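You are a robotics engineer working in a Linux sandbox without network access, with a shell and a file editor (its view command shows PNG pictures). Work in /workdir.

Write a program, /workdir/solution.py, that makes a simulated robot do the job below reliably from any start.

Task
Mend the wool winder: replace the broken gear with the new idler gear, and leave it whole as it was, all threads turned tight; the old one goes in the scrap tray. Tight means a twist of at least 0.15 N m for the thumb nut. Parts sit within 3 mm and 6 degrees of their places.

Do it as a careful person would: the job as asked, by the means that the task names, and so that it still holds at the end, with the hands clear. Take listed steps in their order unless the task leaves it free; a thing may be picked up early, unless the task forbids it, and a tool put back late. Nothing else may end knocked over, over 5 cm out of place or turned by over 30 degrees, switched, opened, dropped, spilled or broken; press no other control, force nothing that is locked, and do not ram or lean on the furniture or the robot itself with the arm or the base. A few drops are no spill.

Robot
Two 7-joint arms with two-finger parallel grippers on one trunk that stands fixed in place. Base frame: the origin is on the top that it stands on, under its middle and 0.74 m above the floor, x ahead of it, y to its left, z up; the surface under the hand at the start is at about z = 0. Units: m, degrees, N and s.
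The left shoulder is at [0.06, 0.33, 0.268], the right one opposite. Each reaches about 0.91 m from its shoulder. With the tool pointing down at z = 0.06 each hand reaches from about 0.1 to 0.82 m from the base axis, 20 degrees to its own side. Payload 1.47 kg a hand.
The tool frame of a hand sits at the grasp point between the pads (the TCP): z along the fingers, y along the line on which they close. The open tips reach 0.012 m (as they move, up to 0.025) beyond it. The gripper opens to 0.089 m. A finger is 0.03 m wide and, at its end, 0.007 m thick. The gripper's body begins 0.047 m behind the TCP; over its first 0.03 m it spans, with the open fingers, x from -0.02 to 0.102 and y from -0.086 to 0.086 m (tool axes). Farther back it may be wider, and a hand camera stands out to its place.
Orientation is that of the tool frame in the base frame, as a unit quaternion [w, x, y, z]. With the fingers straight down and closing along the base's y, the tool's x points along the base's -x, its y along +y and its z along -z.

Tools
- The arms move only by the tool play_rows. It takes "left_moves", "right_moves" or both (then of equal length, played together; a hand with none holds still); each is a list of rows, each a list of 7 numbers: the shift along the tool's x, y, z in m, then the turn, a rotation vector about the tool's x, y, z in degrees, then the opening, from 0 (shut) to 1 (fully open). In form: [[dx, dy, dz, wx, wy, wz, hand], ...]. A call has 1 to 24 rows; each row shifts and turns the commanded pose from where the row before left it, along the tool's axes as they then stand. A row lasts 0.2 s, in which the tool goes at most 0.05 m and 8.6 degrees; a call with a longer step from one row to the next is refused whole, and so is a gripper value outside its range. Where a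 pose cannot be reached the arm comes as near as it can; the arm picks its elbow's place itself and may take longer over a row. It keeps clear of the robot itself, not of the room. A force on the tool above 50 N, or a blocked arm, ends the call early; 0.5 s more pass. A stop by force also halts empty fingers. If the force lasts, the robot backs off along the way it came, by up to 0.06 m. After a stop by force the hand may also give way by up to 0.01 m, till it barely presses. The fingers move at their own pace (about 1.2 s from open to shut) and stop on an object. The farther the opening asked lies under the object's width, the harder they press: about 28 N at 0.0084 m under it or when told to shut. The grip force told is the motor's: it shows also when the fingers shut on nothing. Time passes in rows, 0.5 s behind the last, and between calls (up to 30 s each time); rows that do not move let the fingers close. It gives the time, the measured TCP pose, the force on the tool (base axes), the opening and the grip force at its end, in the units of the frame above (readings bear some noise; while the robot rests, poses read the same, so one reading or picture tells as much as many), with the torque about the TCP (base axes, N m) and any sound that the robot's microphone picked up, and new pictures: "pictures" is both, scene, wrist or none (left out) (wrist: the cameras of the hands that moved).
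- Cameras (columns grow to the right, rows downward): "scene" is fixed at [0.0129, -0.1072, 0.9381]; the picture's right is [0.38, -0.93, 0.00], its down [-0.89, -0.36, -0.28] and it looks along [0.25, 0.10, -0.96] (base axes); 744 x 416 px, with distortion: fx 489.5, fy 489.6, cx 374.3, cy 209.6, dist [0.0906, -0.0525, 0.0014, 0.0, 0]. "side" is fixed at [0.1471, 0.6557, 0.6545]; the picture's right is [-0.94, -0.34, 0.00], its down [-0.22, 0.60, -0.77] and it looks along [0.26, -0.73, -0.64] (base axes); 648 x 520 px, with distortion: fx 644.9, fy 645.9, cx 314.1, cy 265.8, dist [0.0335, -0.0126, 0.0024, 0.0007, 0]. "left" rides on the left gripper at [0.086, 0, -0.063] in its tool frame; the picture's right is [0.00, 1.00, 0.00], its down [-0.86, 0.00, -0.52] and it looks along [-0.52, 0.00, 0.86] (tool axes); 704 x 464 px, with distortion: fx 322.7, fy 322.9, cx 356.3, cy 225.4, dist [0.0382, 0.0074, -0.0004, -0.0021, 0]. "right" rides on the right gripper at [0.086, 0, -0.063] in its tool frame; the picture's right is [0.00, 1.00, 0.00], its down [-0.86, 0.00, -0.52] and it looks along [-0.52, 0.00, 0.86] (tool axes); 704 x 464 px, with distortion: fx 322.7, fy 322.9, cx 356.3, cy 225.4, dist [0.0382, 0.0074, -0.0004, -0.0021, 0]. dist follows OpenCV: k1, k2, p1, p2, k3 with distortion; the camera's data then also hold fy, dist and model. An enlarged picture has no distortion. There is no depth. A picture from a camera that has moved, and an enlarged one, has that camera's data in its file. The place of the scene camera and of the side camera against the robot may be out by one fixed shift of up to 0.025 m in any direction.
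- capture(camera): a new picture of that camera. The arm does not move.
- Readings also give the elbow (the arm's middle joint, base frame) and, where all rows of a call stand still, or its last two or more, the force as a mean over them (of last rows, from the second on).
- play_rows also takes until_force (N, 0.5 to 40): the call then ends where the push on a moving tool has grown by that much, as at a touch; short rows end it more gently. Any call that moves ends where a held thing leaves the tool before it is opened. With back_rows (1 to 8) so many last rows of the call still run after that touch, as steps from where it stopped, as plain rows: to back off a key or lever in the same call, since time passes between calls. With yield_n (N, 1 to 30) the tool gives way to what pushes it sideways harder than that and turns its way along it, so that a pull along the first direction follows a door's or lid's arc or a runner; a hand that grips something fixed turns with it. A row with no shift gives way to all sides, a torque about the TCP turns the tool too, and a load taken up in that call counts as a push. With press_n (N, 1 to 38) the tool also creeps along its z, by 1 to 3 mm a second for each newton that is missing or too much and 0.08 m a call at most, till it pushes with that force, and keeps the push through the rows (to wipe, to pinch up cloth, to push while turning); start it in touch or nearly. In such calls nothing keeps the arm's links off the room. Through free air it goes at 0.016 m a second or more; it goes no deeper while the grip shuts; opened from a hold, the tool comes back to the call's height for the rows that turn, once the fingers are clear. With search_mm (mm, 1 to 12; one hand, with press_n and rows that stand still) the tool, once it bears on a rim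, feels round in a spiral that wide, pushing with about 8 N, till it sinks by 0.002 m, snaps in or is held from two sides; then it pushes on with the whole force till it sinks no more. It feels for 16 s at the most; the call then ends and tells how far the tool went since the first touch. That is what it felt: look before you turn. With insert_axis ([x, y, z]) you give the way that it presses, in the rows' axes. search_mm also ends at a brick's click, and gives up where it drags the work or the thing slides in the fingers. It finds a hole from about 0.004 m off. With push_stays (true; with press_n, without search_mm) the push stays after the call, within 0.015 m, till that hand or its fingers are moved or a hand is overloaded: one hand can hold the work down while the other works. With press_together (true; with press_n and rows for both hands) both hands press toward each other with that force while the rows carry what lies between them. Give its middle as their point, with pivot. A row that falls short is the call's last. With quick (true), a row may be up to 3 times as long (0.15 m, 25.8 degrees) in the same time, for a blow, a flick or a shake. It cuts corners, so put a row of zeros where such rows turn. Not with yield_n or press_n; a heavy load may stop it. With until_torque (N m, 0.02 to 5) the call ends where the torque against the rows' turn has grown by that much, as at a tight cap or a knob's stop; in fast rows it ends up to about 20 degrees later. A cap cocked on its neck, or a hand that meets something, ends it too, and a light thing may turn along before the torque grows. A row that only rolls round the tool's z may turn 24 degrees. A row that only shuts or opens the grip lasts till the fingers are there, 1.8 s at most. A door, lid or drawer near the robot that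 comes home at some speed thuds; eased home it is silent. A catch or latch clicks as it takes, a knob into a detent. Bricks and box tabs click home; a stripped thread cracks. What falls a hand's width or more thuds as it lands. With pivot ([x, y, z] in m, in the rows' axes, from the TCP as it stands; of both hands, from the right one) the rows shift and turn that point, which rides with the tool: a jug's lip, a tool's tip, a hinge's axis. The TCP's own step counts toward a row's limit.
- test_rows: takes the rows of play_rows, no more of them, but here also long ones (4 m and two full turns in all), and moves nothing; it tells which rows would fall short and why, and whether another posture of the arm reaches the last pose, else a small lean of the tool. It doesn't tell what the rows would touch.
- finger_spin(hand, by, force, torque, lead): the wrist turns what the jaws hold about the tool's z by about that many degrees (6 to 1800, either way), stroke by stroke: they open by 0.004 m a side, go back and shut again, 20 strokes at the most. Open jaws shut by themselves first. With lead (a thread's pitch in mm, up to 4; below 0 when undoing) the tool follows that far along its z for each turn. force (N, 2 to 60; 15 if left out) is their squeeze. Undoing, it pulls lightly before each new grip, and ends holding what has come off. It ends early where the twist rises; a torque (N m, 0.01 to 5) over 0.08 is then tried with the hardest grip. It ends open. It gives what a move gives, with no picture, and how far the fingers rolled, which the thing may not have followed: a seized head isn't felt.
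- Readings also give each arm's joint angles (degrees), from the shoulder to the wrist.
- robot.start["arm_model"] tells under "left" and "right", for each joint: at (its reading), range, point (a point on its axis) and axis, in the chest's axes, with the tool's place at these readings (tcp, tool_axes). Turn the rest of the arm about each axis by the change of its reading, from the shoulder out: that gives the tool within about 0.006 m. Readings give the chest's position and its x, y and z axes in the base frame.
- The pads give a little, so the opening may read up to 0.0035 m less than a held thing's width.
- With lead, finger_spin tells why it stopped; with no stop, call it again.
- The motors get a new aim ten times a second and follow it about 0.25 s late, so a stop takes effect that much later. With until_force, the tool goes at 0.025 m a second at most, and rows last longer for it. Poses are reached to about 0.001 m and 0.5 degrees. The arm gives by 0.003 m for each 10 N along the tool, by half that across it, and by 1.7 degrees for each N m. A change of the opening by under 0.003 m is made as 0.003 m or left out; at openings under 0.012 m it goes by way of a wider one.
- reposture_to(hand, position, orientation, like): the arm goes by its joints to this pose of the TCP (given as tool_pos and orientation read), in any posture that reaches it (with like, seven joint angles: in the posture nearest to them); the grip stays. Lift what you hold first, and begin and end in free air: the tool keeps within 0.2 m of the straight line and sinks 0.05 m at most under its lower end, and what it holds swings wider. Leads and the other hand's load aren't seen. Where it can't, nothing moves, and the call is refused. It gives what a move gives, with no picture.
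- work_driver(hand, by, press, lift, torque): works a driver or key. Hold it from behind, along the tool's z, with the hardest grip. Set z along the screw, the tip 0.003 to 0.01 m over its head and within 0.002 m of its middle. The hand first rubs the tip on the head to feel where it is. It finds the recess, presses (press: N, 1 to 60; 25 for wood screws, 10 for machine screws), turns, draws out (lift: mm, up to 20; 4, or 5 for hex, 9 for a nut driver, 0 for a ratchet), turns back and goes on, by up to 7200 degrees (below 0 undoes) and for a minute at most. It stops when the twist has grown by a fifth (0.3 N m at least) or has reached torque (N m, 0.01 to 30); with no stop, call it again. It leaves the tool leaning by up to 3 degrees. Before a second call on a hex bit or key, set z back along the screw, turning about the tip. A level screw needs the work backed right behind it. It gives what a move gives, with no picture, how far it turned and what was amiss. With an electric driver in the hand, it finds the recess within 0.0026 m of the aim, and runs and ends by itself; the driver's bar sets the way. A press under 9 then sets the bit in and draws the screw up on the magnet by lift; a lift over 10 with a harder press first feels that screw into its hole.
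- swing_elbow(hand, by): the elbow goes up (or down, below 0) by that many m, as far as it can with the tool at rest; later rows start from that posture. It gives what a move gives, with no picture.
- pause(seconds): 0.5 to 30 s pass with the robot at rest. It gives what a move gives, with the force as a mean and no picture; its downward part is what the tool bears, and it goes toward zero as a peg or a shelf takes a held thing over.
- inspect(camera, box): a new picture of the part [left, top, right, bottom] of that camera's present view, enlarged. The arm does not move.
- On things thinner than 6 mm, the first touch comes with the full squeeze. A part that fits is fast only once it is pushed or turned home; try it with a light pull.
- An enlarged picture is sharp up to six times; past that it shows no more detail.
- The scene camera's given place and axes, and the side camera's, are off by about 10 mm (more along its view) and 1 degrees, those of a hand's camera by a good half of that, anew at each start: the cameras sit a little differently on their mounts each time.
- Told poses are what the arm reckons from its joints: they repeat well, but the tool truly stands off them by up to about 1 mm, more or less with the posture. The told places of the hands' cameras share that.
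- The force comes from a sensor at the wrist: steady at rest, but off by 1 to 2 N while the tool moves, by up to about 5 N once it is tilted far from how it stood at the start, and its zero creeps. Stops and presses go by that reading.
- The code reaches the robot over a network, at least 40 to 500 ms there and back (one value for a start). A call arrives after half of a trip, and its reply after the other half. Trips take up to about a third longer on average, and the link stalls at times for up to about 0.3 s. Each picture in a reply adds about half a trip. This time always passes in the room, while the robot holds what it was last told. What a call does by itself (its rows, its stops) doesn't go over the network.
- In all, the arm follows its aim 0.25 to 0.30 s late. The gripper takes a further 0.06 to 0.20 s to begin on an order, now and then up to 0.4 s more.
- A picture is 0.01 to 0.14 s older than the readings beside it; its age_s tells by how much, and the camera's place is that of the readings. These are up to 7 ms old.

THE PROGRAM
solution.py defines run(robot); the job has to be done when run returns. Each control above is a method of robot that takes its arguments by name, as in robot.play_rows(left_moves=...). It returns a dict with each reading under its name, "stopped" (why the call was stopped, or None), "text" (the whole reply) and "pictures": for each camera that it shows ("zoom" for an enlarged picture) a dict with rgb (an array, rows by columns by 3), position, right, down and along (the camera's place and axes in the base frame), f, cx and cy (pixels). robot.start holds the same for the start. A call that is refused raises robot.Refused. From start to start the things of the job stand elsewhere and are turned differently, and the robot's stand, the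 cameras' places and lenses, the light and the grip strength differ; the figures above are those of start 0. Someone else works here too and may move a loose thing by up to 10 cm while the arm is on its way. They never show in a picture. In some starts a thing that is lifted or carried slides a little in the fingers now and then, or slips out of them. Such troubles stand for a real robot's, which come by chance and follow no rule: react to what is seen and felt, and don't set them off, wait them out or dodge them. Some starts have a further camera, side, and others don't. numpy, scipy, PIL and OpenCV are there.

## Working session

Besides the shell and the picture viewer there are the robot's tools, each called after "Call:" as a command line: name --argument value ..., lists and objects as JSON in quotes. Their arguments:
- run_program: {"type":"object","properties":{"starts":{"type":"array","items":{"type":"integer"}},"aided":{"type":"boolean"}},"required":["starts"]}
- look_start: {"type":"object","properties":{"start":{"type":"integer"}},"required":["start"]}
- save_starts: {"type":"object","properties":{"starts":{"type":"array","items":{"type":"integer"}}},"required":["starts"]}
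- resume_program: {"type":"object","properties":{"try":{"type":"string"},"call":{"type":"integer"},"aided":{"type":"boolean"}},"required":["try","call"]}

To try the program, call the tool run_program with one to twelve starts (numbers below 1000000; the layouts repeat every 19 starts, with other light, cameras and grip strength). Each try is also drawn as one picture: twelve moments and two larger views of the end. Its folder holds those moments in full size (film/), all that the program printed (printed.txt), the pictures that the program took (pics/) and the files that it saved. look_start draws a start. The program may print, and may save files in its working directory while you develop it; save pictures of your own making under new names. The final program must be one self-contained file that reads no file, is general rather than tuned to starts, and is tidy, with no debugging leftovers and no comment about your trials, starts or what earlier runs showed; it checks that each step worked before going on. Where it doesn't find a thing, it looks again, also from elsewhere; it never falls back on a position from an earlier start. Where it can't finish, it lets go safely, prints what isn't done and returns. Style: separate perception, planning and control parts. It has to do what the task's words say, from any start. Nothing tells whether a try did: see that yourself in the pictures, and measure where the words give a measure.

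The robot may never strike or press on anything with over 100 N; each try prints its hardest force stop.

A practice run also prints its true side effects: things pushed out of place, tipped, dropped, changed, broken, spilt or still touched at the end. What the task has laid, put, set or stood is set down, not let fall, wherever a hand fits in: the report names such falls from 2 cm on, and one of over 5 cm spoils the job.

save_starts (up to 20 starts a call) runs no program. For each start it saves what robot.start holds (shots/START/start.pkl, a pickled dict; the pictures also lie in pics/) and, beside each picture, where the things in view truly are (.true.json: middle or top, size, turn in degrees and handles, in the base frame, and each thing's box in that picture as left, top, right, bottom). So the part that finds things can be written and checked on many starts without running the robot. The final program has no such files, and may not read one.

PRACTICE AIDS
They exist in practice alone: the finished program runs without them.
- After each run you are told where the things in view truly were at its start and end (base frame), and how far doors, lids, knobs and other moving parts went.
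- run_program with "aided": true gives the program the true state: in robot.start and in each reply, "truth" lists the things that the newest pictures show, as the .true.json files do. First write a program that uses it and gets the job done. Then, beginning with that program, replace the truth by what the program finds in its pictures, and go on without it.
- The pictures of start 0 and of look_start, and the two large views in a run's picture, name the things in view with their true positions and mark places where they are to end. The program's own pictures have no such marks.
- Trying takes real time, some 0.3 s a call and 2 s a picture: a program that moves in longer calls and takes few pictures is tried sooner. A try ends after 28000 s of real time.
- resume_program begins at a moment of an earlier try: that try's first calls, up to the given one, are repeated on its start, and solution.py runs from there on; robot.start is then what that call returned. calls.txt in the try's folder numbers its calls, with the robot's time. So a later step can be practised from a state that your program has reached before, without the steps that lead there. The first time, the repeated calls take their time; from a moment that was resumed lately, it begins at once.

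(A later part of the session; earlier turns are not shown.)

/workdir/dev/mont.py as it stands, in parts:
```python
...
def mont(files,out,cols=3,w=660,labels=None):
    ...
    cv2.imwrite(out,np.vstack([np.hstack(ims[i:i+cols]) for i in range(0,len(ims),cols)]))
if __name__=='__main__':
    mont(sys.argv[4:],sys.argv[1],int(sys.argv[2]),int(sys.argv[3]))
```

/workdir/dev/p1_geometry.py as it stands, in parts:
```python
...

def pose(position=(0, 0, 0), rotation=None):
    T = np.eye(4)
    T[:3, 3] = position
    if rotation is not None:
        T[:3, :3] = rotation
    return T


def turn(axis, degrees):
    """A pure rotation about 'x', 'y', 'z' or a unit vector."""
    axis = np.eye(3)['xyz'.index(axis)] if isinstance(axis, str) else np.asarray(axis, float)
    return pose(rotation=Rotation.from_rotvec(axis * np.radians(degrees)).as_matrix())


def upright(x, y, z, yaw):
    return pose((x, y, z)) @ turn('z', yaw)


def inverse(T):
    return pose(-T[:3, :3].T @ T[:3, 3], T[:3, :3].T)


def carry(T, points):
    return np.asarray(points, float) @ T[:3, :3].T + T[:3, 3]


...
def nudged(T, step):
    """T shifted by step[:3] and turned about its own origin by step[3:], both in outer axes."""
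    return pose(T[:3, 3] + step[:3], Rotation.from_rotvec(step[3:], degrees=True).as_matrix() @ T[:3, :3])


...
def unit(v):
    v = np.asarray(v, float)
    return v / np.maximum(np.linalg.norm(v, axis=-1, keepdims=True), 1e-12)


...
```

View /workdir/dev/m.png

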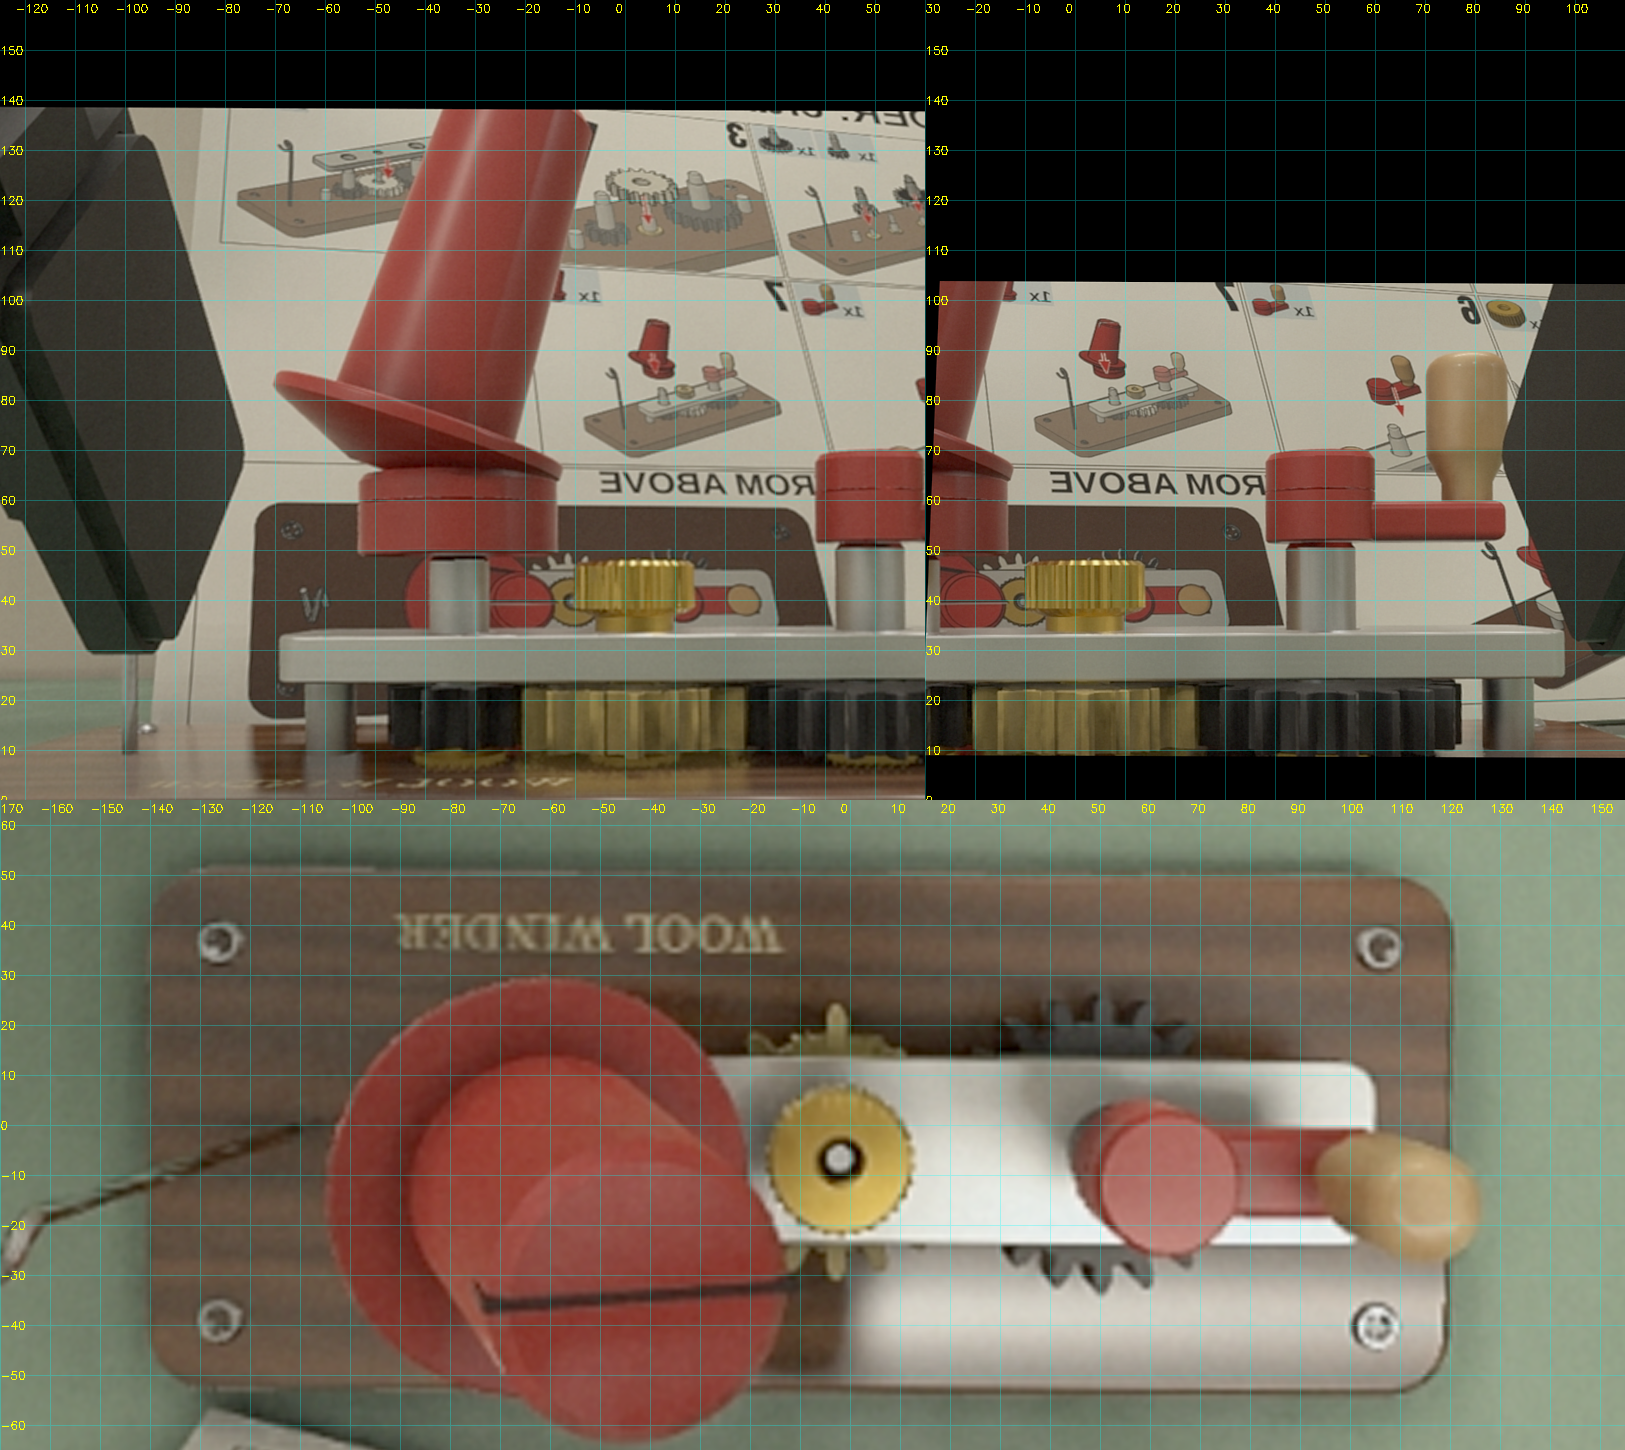

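```bash
cd /workdir; cat > dev/p2_solids.py <<'E'


# ======================================================================================
# Solids: what the things look like, as edges to find and convex pieces that hide or collide
# ======================================================================================

class Convex:
    """A convex piece between two matching polygons."""

    def __init__(self, lower, upper, colour=None):
        self.corners = np.vstack([lower, upper])
        self.colour = colour
        middle = self.corners.mean(axis=0)
        sides = np.cross(np.roll(lower, -1, axis=0) - lower + np.roll(upper, -1, axis=0) - upper, upper - lower)
        cap = np.cross(lower - middle, np.roll(lower, -1, axis=0) - middle).sum(axis=0)
        normals = unit(np.vstack([sides, cap, cap]))
        anchors = np.vstack([lower, lower[0], upper[0]])
        self.normals = normals * np.sign(((anchors - middle) * normals).sum(axis=1))[:, None]
        self.offsets = (self.normals * anchors).sum(axis=1)
        self.middle = middle
        self.radius = np.linalg.norm(self.corners - middle, axis=1).max()

    def clearance(self, points):
        """How far each point lies outside (a lower bound; below 0 inside)."""
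        return (points @ self.normals.T - self.offsets).max(axis=1)

    def hides(self, points, eye, grow):
        """Whether the piece, grown by so much, stands between the eye and each point."""
        at_point = points @ self.normals.T - self.offsets - grow
        at_eye = self.normals @ eye - self.offsets - grow
        with np.errstate(divide='ignore', invalid='ignore'):
            crossing = at_point / (at_point - at_eye)
        enter = np.where(at_point > 0, np.where(at_eye > 0, 2.0, crossing), 0.0).max(axis=1)
        leave = np.where((at_point <= 0) & (at_eye > 0), crossing, 1.0).min(axis=1)
        return enter < leave


def ring(radius, z, count, centre=(0, 0)):
    a = np.arange(count) * 2 * np.pi / count
    return np.column_stack([centre[0] + radius * np.cos(a), centre[1] + radius * np.sin(a), np.full(count, z)])


def lifted(outline, z):
    return np.column_stack([outline, np.full(len(outline), z)])


def box(x0, x1, y0, y1, z0, z1, colour=None):
    """A box given in mm."""
    outline = np.array([[x0, y0], [x1, y0], [x1, y1], [x0, y1]]) * MM
    return Convex(lifted(outline, z0 * MM), lifted(outline, z1 * MM), colour)


def rounded(x0, x1, half_width, radius):
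    """The outline of a rectangle with round corners, in mm."""
    a = np.radians(np.linspace(0, 90, 5))
    centres = [(x1 - radius, half_width - radius), (x0 + radius, half_width - radius),
               (x0 + radius, radius - half_width), (x1 - radius, radius - half_width)]
    return np.vstack([c + radius * np.column_stack([np.cos(a + k * np.pi / 2), np.sin(a + k * np.pi / 2)])
                      for k, c in enumerate(centres)])


def toothed(count, flank):
    """The outline of a gear with a tooth on +y; flank lists (radius, half thickness) from root to tip, in mm."""
    tooth = [(r, -w) for r, w in flank] + [(r, w) for r, w in flank[::-1]]
    angles = np.pi / 2 + np.arange(count) * 2 * np.pi / count
    return np.array([[r * np.cos(a) - w * np.sin(a), r * np.sin(a) + w * np.cos(a)] for a in angles for r, w in tooth])


def trace(loop, spacing):
    """Points along a closed polygon, and their directions."""
    spans = np.roll(loop, -1, axis=0) - loop
    counts = np.maximum(1, np.round(np.linalg.norm(spans, axis=1) / spacing)).astype(int)
    side = np.repeat(np.arange(len(loop)), counts)
    share = np.concatenate([(np.arange(n) + 0.5) / n for n in counts])
    return loop[side] + spans[side] * share[:, None], unit(spans[side])


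def circle(radius, z, spacing, centre=(0, 0)):
    points = ring(radius, z, max(16, int(2 * np.pi * radius / spacing)), centre)
    return points, np.cross(UP, unit(points - [centre[0], centre[1], z]))


class Lathe:
    """A turned body: a profile of (radius, height) in mm, with sharp rims at the listed profile points."""

    def __init__(self, colour, profile, rims=(), frame=np.eye(4), sides=True):
        self.profile = np.array(profile, float) * MM
        self.frame = frame
        self.rims = [circle(*self.profile[i], 1.5 * MM) for i in rims]
        self.spans = [(a, b) for a, b in zip(self.profile, self.profile[1:]) if b[1] > a[1]]
        self.pieces = [Convex(carry(frame, ring(*a, 16)), carry(frame, ring(*b, 16)), colour) for a, b in self.spans]
        self.sides = sides

    def edges(self, eye):
        eye = carry(inverse(self.frame), eye)
        found = list(self.rims)
        for (r0, z0), (r1, z1) in self.spans if self.sides else ():
            grazing = (r0 + (r1 - r0) / (z1 - z0) * (eye[2] - z0)) / max(np.hypot(eye[0], eye[1]), 1e-9)
            count = int(np.hypot(r1 - r0, z1 - z0) / (1.5 * MM))
            if abs(grazing) < 0.95 and count > 1:
                for a in np.arctan2(eye[1], eye[0]) + np.arccos(grazing) * np.array([1, -1]):
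                    start = np.array([r0 * np.cos(a), r0 * np.sin(a), z0])
                    span = np.array([r1 * np.cos(a), r1 * np.sin(a), z1]) - start
                    found.append((start + np.outer((np.arange(count) + 0.5) / count, span),
                                  np.tile(unit(span), (count, 1))))
        return [(carry(self.frame, p), t @ self.frame[:3, :3].T) for p, t in found]


class Slab:
    """A flat body: an outline between two heights, with round holes (x, y, radius), all in mm.

    An outline that is not convex needs a core: the radius of the disc that stands in for it."""

    def __init__(self, colour, outline, z0, z1, holes=(), core=None, spacing=2.0):
        outline = np.asarray(outline) * MM
        self.heights = (z0 * MM, z1 * MM)
        self.rims = [trace(lifted(outline, z), spacing * MM) for z in self.heights]
        self.holes = [[circle(r * MM, z, 1.0 * MM, (x * MM, y * MM)) for x, y, r in holes] for z in self.heights]
        self.convex = core is None
        solid = outline if self.convex else ring(core * MM, 0, 18)[:, :2]
        self.pieces = [Convex(*[lifted(solid, z) for z in self.heights], colour)]

    def edges(self, eye):
        near = int(eye[2] > np.mean(self.heights))
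        return [self.rims[near]] + self.holes[near] + ([self.rims[1 - near]] if self.convex else [])


class Shape:
    """A rigid thing made of lathes and slabs, in its own frame."""

    def __init__(self, *solids):
        self.solids = solids
        self.pieces = [piece for solid in solids for piece in solid.pieces]
        self.corners = np.vstack([piece.corners for piece in self.pieces])
        self.middle = (self.corners.min(axis=0) + self.corners.max(axis=0)) / 2
        self.radius = np.linalg.norm(self.corners - self.middle, axis=1).max()

    def edges(self, eye):
        """The points of its edges that its own body doesn't hide from the eye, and their directions."""
        found = [edge for solid in self.solids for edge in solid.edges(eye)]
        return np.vstack([p for p, _ in found]), np.vstack([t for _, t in found])


def hidden(points, eye, bodies):
    """Which points the bodies hide; a body is (pieces, pose, margin)."""
    covered = np.zeros(len(points), bool)
    for pieces, T, margin in bodies:
        back = inverse(T)
        local, local_eye = carry(back, points), carry(back, eye)
        rays = unit(local - local_eye)
        for piece in pieces:
            miss = np.linalg.norm(np.cross(rays, piece.middle - local_eye), axis=1)
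            near = np.flatnonzero(~covered & (miss < piece.radius + 2 * abs(margin)))
            if len(near):
                covered[near] = piece.hides(local[near], local_eye, margin)
    return covered
E
cat > dev/p4_fit.py <<'E'


# ======================================================================================
# Perception: cameras, and fitting shapes to the edges in their pictures
# ======================================================================================

class Mount:
    """How far a camera truly sits off its told place: a step in the camera's own axes."""

    def __init__(self):
        self.step = np.zeros(6)


class View:
    """One picture, with its camera and the fingers that stand in it."""

    def __init__(self, picture, mount=None, blockers=()):
        axes = np.column_stack([picture['right'], picture['down'], picture['along']])
        self.told = pose(picture['position'], Rotation.from_matrix(axes).as_matrix())
        self.mount = mount or Mount()
        self.blockers = list(blockers)
        self.rgb = np.asarray(picture['rgb'])
        self.size = np.array(self.rgb.shape[1::-1])
        self.focal = np.array([picture['f'], picture.get('fy', picture['f'])])
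        self.centre = np.array([picture['cx'], picture['cy']])
        self.dist = np.asarray(picture.get('dist', np.zeros(5)), float)
        red, green, blue = np.sqrt(self.rgb.astype(np.float32) / 255).transpose(2, 0, 1)
        self.channels = np.dstack([(red + green + blue) / 3, 2 * (red - green), 1.4 * (green - blue)])

    @property
    def camera(self):
        return self.told @ nudged(np.eye(4), self.mount.step)

    @property
    def eye(self):
        return self.camera[:3, 3]

    def project(self, points, camera=None):
        local = carry(inverse(self.camera if camera is None else camera), np.atleast_2d(points))
        depth = np.maximum(local[:, 2], 1e-4)
        x, y = np.clip(local[:, 0] / depth, -1.6, 1.6), np.clip(local[:, 1] / depth, -1.6, 1.6)
        k1, k2, p1, p2, k3 = self.dist
        r2 = x * x + y * y
        scale = 1 + r2 * (k1 + r2 * (k2 + r2 * k3))
        return self.centre + self.focal * np.column_stack([x * scale + 2 * p1 * x * y + p2 * (r2 + 2 * x * x),
                                                           y * scale + p1 * (r2 + 2 * y * y) + 2 * p2 * x * y])

    def on_plane(self, pixels, z):
        """Where the rays through the pixels meet the level plane at that height."""
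        matrix = np.array([[self.focal[0], 0, self.centre[0]], [0, self.focal[1], self.centre[1]], [0, 0, 1]])
        plain = cv2.undistortPoints(np.asarray(pixels, float).reshape(-1, 1, 2), matrix, self.dist)[:, 0]
        rays = lifted(plain, 1.0) @ self.camera[:3, :3].T
        return self.eye + rays * ((z - self.eye[2]) / np.minimum(rays[:, 2], -1e-3))[:, None]

    def inside(self, pixels, border=0):
        return np.all((pixels >= border) & (pixels <= self.size - 1 - border), axis=-1)

    def pixels_per_metre(self, point):
        return self.focal[0] / max(carry(inverse(self.camera), point)[2], 0.02)


def sample(image, pixels):
    """The image's values at an array of pixel places, of two or three dimensions."""
    places = np.asarray(pixels, np.float32)
    grid = places.reshape(len(places), -1, 2)
    values = cv2.remap(image, grid, None, cv2.INTER_LINEAR, borderMode=cv2.BORDER_REPLICATE)
    return values.reshape(places.shape[:-1] + image.shape[2:])


class Match:
    """The edge points of a shape in one view, each with the picture's edge nearest to it."""

    def __init__(self, view, shape, T, others, reach):
        self.view = view
        points, tangents = shape.edges(carry(inverse(T), view.eye))
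        world = carry(T, points)
        pixels = view.project(world)
        along = view.project(world + 1e-4 * tangents @ T[:3, :3].T) - pixels
        scale = view.pixels_per_metre(carry(T, shape.middle))
        keep = np.flatnonzero(view.inside(pixels, 4) & (np.linalg.norm(along, axis=1) > 2e-5 * scale))
        bodies = [(shape.pieces, T, -0.25 * MM)] + [(s.pieces, S, 0.5 * MM) for s, S in others] + view.blockers
        keep = keep[~hidden(world[keep], view.eye, bodies)]
        self.index, self.points, self.pixels = keep, points[keep], pixels[keep]
        self.normals = unit(along[keep]) @ [[0, 1], [-1, 0]]
        self.noise = np.hypot(0.4, 0.12 * MM * scale)
        self.scale = scale
        self.offsets, self.strength = np.zeros((2, len(keep)))
        if len(keep):
            self._search(max(2.5, reach * scale))
        self.targets = self.pixels + self.normals * self.offsets[:, None]

    def _search(self, reach):
        stride = max(0.5, reach / 14)
        steps = np.arange(-np.ceil(reach / stride) - 4, np.ceil(reach / stride) + 5) * stride
        across = self.pixels[:, None] + steps[None, :, None] * self.normals[:, None]
        sideways = (self.normals @ [[0, 1], [-1, 0]])[:, None] * max(0.8, 0.25 * MM * self.scale)
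        profile = np.mean([sample(self.view.channels, across + k * sideways) for k in (-2, -1, 0, 1, 2)], axis=0)
        width = max(1.0, 0.8 / stride)
        slope = np.linalg.norm(ndimage.gaussian_filter1d(profile, width, axis=1, order=1), axis=2) * width
        left, middle, right = slope[:, :-2], slope[:, 1:-1], slope[:, 2:]
        merit = middle / (middle + 0.03) * np.exp(-0.5 * (steps[1:-1] / (0.7 * reach)) ** 2)
        merit *= (middle >= left) & (middle > right) & (np.abs(steps[1:-1]) <= reach)
        best = (np.arange(len(merit)), merit.argmax(axis=1))
        peak = 0.5 * (left[best] - right[best]) / np.minimum(left[best] - 2 * middle[best] + right[best], -1e-9)
        self.offsets = steps[1:-1][best[1]] + np.clip(peak, -1, 1) * stride
        self.strength = np.clip((middle[best] - 0.004) / 0.012, 0, 1) * (merit[best] > 0)

    def misfit(self, T, camera):
        """How far each point lies off its picture edge, in units of the noise."""
        pixels = self.view.project(carry(T, self.points), camera)
        return ((pixels - self.targets) * self.normals).sum(axis=1) / self.noise


class Fit:
    """A fitted pose; score is the share of the edges in sight that lie on picture edges."""

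    def __init__(self, T, matches):
        self.pose = T
        self.count = sum(len(m.points) for m in matches)
        on_edge = sum((m.strength * (np.abs(m.offsets) < 2.5 * m.noise)).sum() for m in matches)
        self.score = on_edge / (self.count + 15)


ON_TOP = (0.02, 0.02, 1e-6, 1e-4, 1e-4, 20)     # how freely a pose may change: sliding on a level top
LOOSE = (0.02, 0.02, 0.02, 20, 20, 20)
MOUNT_PLAY = np.array([0.005, 0.005, 0.005, 0.7, 0.7, 0.7])
PROBE = np.array([1e-5, 1e-5, 1e-5, 1e-2, 1e-2, 1e-2])


def fit_shape(views, shape, guess, freedom=ON_TOP, reaches=(4, 2.5, 1.5, 1, 0.7, 0.7), others=(), mount=None):
    """Move the shape from the guess until its edges lie on those of the pictures.

    The edges are sought within each of the reaches (mm) in turn. A mount that is given is fitted too."""
    def misfits(state, matches):
        T = nudged(guess, state[:6])
        return np.concatenate([m.misfit(T, m.view.told @ nudged(np.eye(4), state[6:]) if m.view.mount is mount
                                        else cameras[m.view]) for m in matches])

    state = np.concatenate([np.zeros(6), mount.step if mount else []])
    spread = np.concatenate([freedom, MOUNT_PLAY if mount else []])
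    probes = np.diag(np.tile(PROBE, 2)[:len(state)])
    cameras = {view: view.camera for view in views}
    for reach in reaches:
        matches = [Match(view, shape, nudged(guess, state[:6]), others, reach * MM) for view in views]
        strength = np.concatenate([m.strength for m in matches])
        if strength.sum() < 8:
            break
        tolerance = np.concatenate([np.full(len(m.points), max(1.2, 0.3 * reach * MM * m.scale / m.noise))
                                    for m in matches])
        error = misfits(state, matches)
        slopes = np.column_stack([(misfits(state + probe, matches) - error) / probe.sum() for probe in probes])
        change = np.zeros(len(state))
        for _ in range(8):
            weight = strength / (1 + ((error + slopes @ change) / tolerance) ** 2) ** 2 / (2 * tolerance) ** 2
            change = -np.linalg.solve(slopes.T @ (slopes * weight[:, None]) + np.diag(spread ** -2.0),
                                      slopes.T @ (weight * error) + state * spread ** -2.0)
        state = state + change
        if mount:
            mount.step = state[6:]
    T = nudged(guess, state[:6])
    return Fit(T, [Match(view, shape, T, others, 0.7 * MM) for view in views])
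E
cat > dev/shapes_param.py <<'E'
from core import *
P0=dict(b_x0=-138,b_x1=122,b_hw=52,b_r=13,b_z=16,
 p_x0=-69,p_x1=93,p_hw=16,p_r=6,p_z=41,p_z0=32,p_h1=7.2,p_h2=3.8,p_h3=7.2,
 n_r=11.8,n_z=14,n_z0=4,n_h=3.4,n_c=7.7,
 c_r=11,c_z=18,c_ax=38,c_aw=7,c_az=7,c_kx=30,c_kr=8,c_nr=5,c_kz0=19,c_kz1=36,c_kz=38,
 k_r=20,k_z=16,k_t=18,k_ox=0,k_oz=15,k_fr=30,k_f0=5,k_f1=7,k_r0=19,k_r1=16,k_l=76,k_rt=14,k_lt=78,
 g_r0=19.4,g_w0=1.9,g_r1=22.3,g_w1=1.8,g_r2=24.8,g_w2=0.75,g_h=5.8,
 s_r=6.5,s_r2=4.5,s_z=58,s_zt=68,s_rt=3.5,t_r=6,t_r2=4.5,t_z=56,t_zt=66,t_rt=3.5,d_x=48,t_x=-36)
def make(p):
    globals().update(p)
    S={}
    S['base']=Shape(Slab('wood',rounded(b_x0,b_x1,b_hw,b_r),0,b_z,spacing=4))
    S['plate']=Shape(Slab('steel',rounded(p_x0,p_x1,p_hw,p_r),p_z0-32,p_z-32,holes=[(d_x,0,p_h1),(0,0,p_h2),(t_x,0,p_h3)]))
    S['nut']=Shape(Lathe('brass',[(n_c,0),(n_c,n_z0),(n_r,n_z0),(n_r,n_z),(n_h,n_z)],rims=(0,2,3,4)))
    S['crank']=Shape(Lathe('red',[(c_r,0),(c_r,c_z)],rims=(0,1)),Slab('red',rounded(9,c_ax,c_aw,1.5),0,c_az),
        Lathe('beech',[(c_nr,c_az),(c_nr,12),(c_kr,c_kz0),(c_kr,c_kz1),(5,c_kz)],rims=(),frame=pose((c_kx*MM,0,0))))
    F=pose((k_ox*MM,0,k_oz*MM))@turn('y',k_t)
    S['cone']=Shape(Lathe('red',[(k_r,0),(k_r,k_z)],rims=(0,1)),Lathe('red',[(14,0),(k_fr,k_f0),(k_fr,k_f1),(k_r0,k_f1+1),(k_r1,k_l),(k_rt,k_lt)],rims=(1,2,4,5),frame=F))
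    S['gear']=Shape(Slab('white',toothed(18,[(g_r0,g_w0),(g_r1,g_w1),(g_r2,g_w2)]),0,12,holes=[(0,0,g_h)],core=20))
    S['shafts']=Shape(Lathe('steel',[(s_r,41),(s_r,s_z),(s_r2,s_z),(s_r2,s_zt-1),(s_rt,s_zt)],rims=(1,3,4),frame=pose((d_x*MM,0,0))),
                      Lathe('steel',[(t_r,41),(t_r,t_z),(t_r2,t_z),(t_r2,t_zt-1),(t_rt,t_zt)],rims=(1,3,4),frame=pose((t_x*MM,0,0))))
    return S
SEAT={'base':pose(),'plate':pose((0,0,.032)),'nut':pose((0,0,.041)),'crank':pose((.048,0,.058)),'cone':pose((-.036,0,.056)),'gear':pose((0,0,.018)),'shafts':pose()}
E
cat > dev/mkcore.sh <<'E'
cd /workdir/dev; cat $(ls p[0-9]*_*.py | sort) > core.py
E
sh dev/mkcore.sh
cat >> dev/tools.py <<'E'
def overlay(view,items,scale=1.0,reach=0.7):
    import core
    im=view.rgb[:,:,::-1].copy()
    im=np.clip(255*(im/255.)**0.75,0,255).astype(np.uint8)
    if scale!=1: im=cv2.resize(im,None,fx=scale,fy=scale,interpolation=cv2.INTER_CUBIC)
    for i,(shape,T) in enumerate(items):
        m=core.Match(view,shape,T,[it for j,it in enumerate(items) if j!=i],reach*0.001)
        for p,o,s in zip(m.pixels,m.offsets,m.strength):
            q=((p+0.5)*scale-0.5)*16
            cv2.circle(im,(int(q[0]),int(q[1])),12,(0,255,0) if s>0.5 and abs(o)<2.5*m.noise else (255,0,255),-1,cv2.LINE_AA,4)
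    return im
def tip(w): return float(np.interp(w,[0,0.022,0.032,0.05,0.07,0.0888],[0.0242,0.0249,0.0248,0.0228,0.0183,0.0123]))
def fingers_of(pic,w):
    import core
    cam=core.View(pic).told
    a=np.radians(31.05)
    M=core.pose((0.086,0,-0.063),np.array([[0,1,0],[-np.cos(a),0,-np.sin(a)],[-np.sin(a),0,np.cos(a)]]).T)
    tool=cam@core.inverse(M); h=w*500; t=tip(w)*1000
    ps=[core.box(-15.5,15.5,*sorted((s*h,s*(h+8))),-60,t) for s in(1,-1)]+[core.box(-15.5,15.5,*sorted((s*h,s*(h+25))),-60,t-15) for s in(1,-1)]
    return [(ps,tool,0.002)]
E
cat > dev/t2.py <<'E'
import sys,time,pickle; sys.path.insert(0,'dev')
from tools import *; from core import *; from shapes_param import *; from mont import mont
np.set_printoptions(suppress=True,precision=4,linewidth=160)
S=make(P0); W=upright(0.365,-0.003,0,90)
class Asm:
    def __init__(s,items):
        s.items=items
        s.pieces=[]
        for sh,T in items:
            for p in sh.pieces:
                n=len(p.corners)//2; c=carry(T,p.corners); s.pieces.append(Convex(c[:n],c[n:]))
        s.middle=np.array([0,0,0.04])
    def edges(s,eye):
        o=[(carry(T,p),t@T[:3,:3].T) for sh,T in s.items for p,t in [sh.edges(carry(inverse(T),eye))]]
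        return np.vstack([a for a,b in o]),np.vstack([b for a,b in o])
if __name__=='__main__':
    mount=Mount()
    fs=['runs/013_start0/pics/%s.png'%n for n in '005_right 007_right 010_right 012_right 014_right 017_right 019_right 021_right 027_right 023_zoom 024_zoom'.split()]
    views=[View(p,mount,fingers_of(p,0.0888)) for p in map(loadpic,fs)]
    A=Asm([(S[n],SEAT[n]) for n in('base','plate','nut','crank','cone')])
    t=time.time()
    f=fit_shape(views[:9],A,W,(1e-6,1e-6,1e-6,1e-4,1e-4,1e-4),(8,6,4,2.5,1.5,1,1),mount=mount)
    print(time.time()-t,f.score,mount.step)
    pickle.dump(mount.step,open('dev/mount0.pkl','wb'))
    its=[(S[n],W@SEAT[n]) for n in('base','plate','nut','crank','cone')]
    mont([overlay(views[i],its,1.4) for i in (5,7,9,10)],'dev/m.png',2,985)
E
python3 dev/t2.py
```

```text
0.6770825386047363 0.39892548 [ 0.0031  0.0009  0.0026  0.4208  0.1076 -0.2842]
```

View /workdir/dev/m.png

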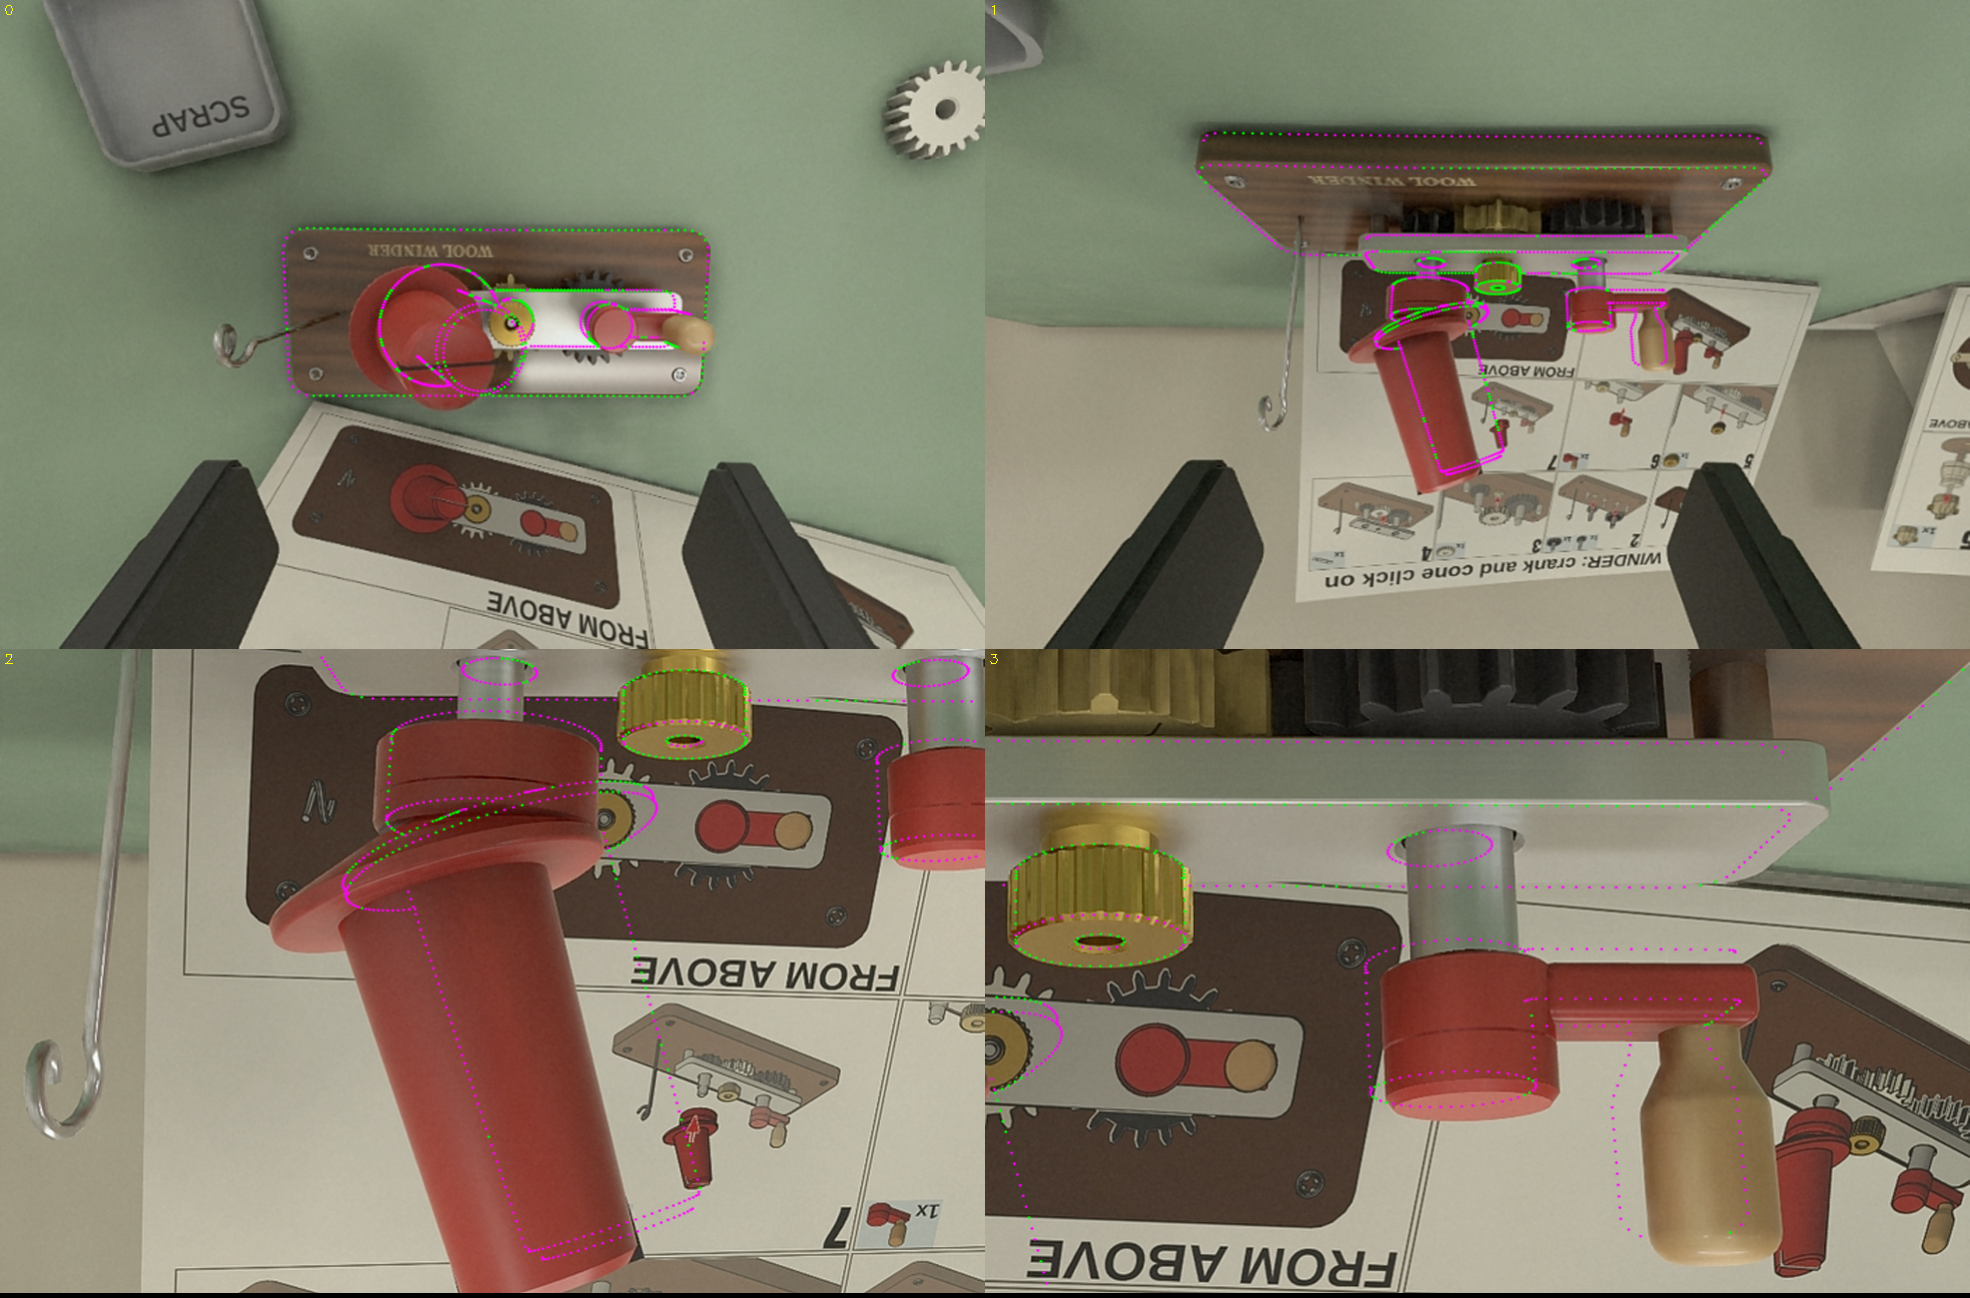

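```bash
cd /workdir; ls; ls dev; ls runs; cat dev/mkcore.sh; cat dev/p1_geometry.py
```

```text
dev
pics
runs
shots
solution.py
start0
__pycache__
core.py
lib0.py
m.png
m1.png
m2.png
mkcore.sh
mont.py
mount0.pkl
p1_geometry.py
p2_solids.py
p4_fit.py
shapes_param.py
summ.py
t1.py
t2.py
tools.py
002_start0
003_start0
004_start0
005_start0
006_start0
007_start0
008_start0
009_start0
010_start0
011_start0
012_start0
013_start0
cd /workdir/dev; cat $(ls p[0-9]*_*.py | sort) > core.py
"""Mend the wool winder: strip it down to its gears, swap the idler, and build it up again."""
import cv2
import numpy as np
from scipy import ndimage
from scipy.spatial.transform import Rotation

MM = 0.001
UP = np.array([0.0, 0.0, 1.0])


# ======================================================================================
# Geometry: poses are 4 x 4 matrices, lengths are in m, angles in degrees
# ======================================================================================

def pose(position=(0, 0, 0), rotation=None):
    T = np.eye(4)
    T[:3, 3] = position
    if rotation is not None:
        T[:3, :3] = rotation
    return T


def turn(axis, degrees):
    """A pure rotation about 'x', 'y', 'z' or a unit vector."""
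    axis = np.eye(3)['xyz'.index(axis)] if isinstance(axis, str) else np.asarray(axis, float)
    return pose(rotation=Rotation.from_rotvec(axis * np.radians(degrees)).as_matrix())


def upright(x, y, z, yaw):
    return pose((x, y, z)) @ turn('z', yaw)


def inverse(T):
    return pose(-T[:3, :3].T @ T[:3, 3], T[:3, :3].T)


def carry(T, points):
    return np.asarray(points, float) @ T[:3, :3].T + T[:3, 3]


def shifted(T, shift):
    return pose(T[:3, 3] + shift, T[:3, :3])


def nudged(T, step):
    """T shifted by step[:3] and turned about its own origin by step[3:], both in outer axes."""
    return pose(T[:3, 3] + step[:3], Rotation.from_rotvec(step[3:], degrees=True).as_matrix() @ T[:3, :3])


def difference(A, B):
    """The step that nudges A into B."""
    spin = Rotation.from_matrix(B[:3, :3] @ A[:3, :3].T).as_rotvec(degrees=True)
    return np.concatenate([B[:3, 3] - A[:3, 3], spin])


def heading(T):
    return np.degrees(np.arctan2(T[1, 0], T[0, 0]))


def lean(T):
    return np.degrees(np.arccos(np.clip(T[2, 2], -1, 1)))


def wrap(angle, period=360.0):
    return (angle + period / 2) % period - period / 2


def unit(v):
    v = np.asarray(v, float)
    return v / np.maximum(np.linalg.norm(v, axis=-1, keepdims=True), 1e-12)


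def flat(T):
    return T[:2, 3]


def distance(a, b):
    return float(np.linalg.norm(np.asarray(a) - np.asarray(b)))
```

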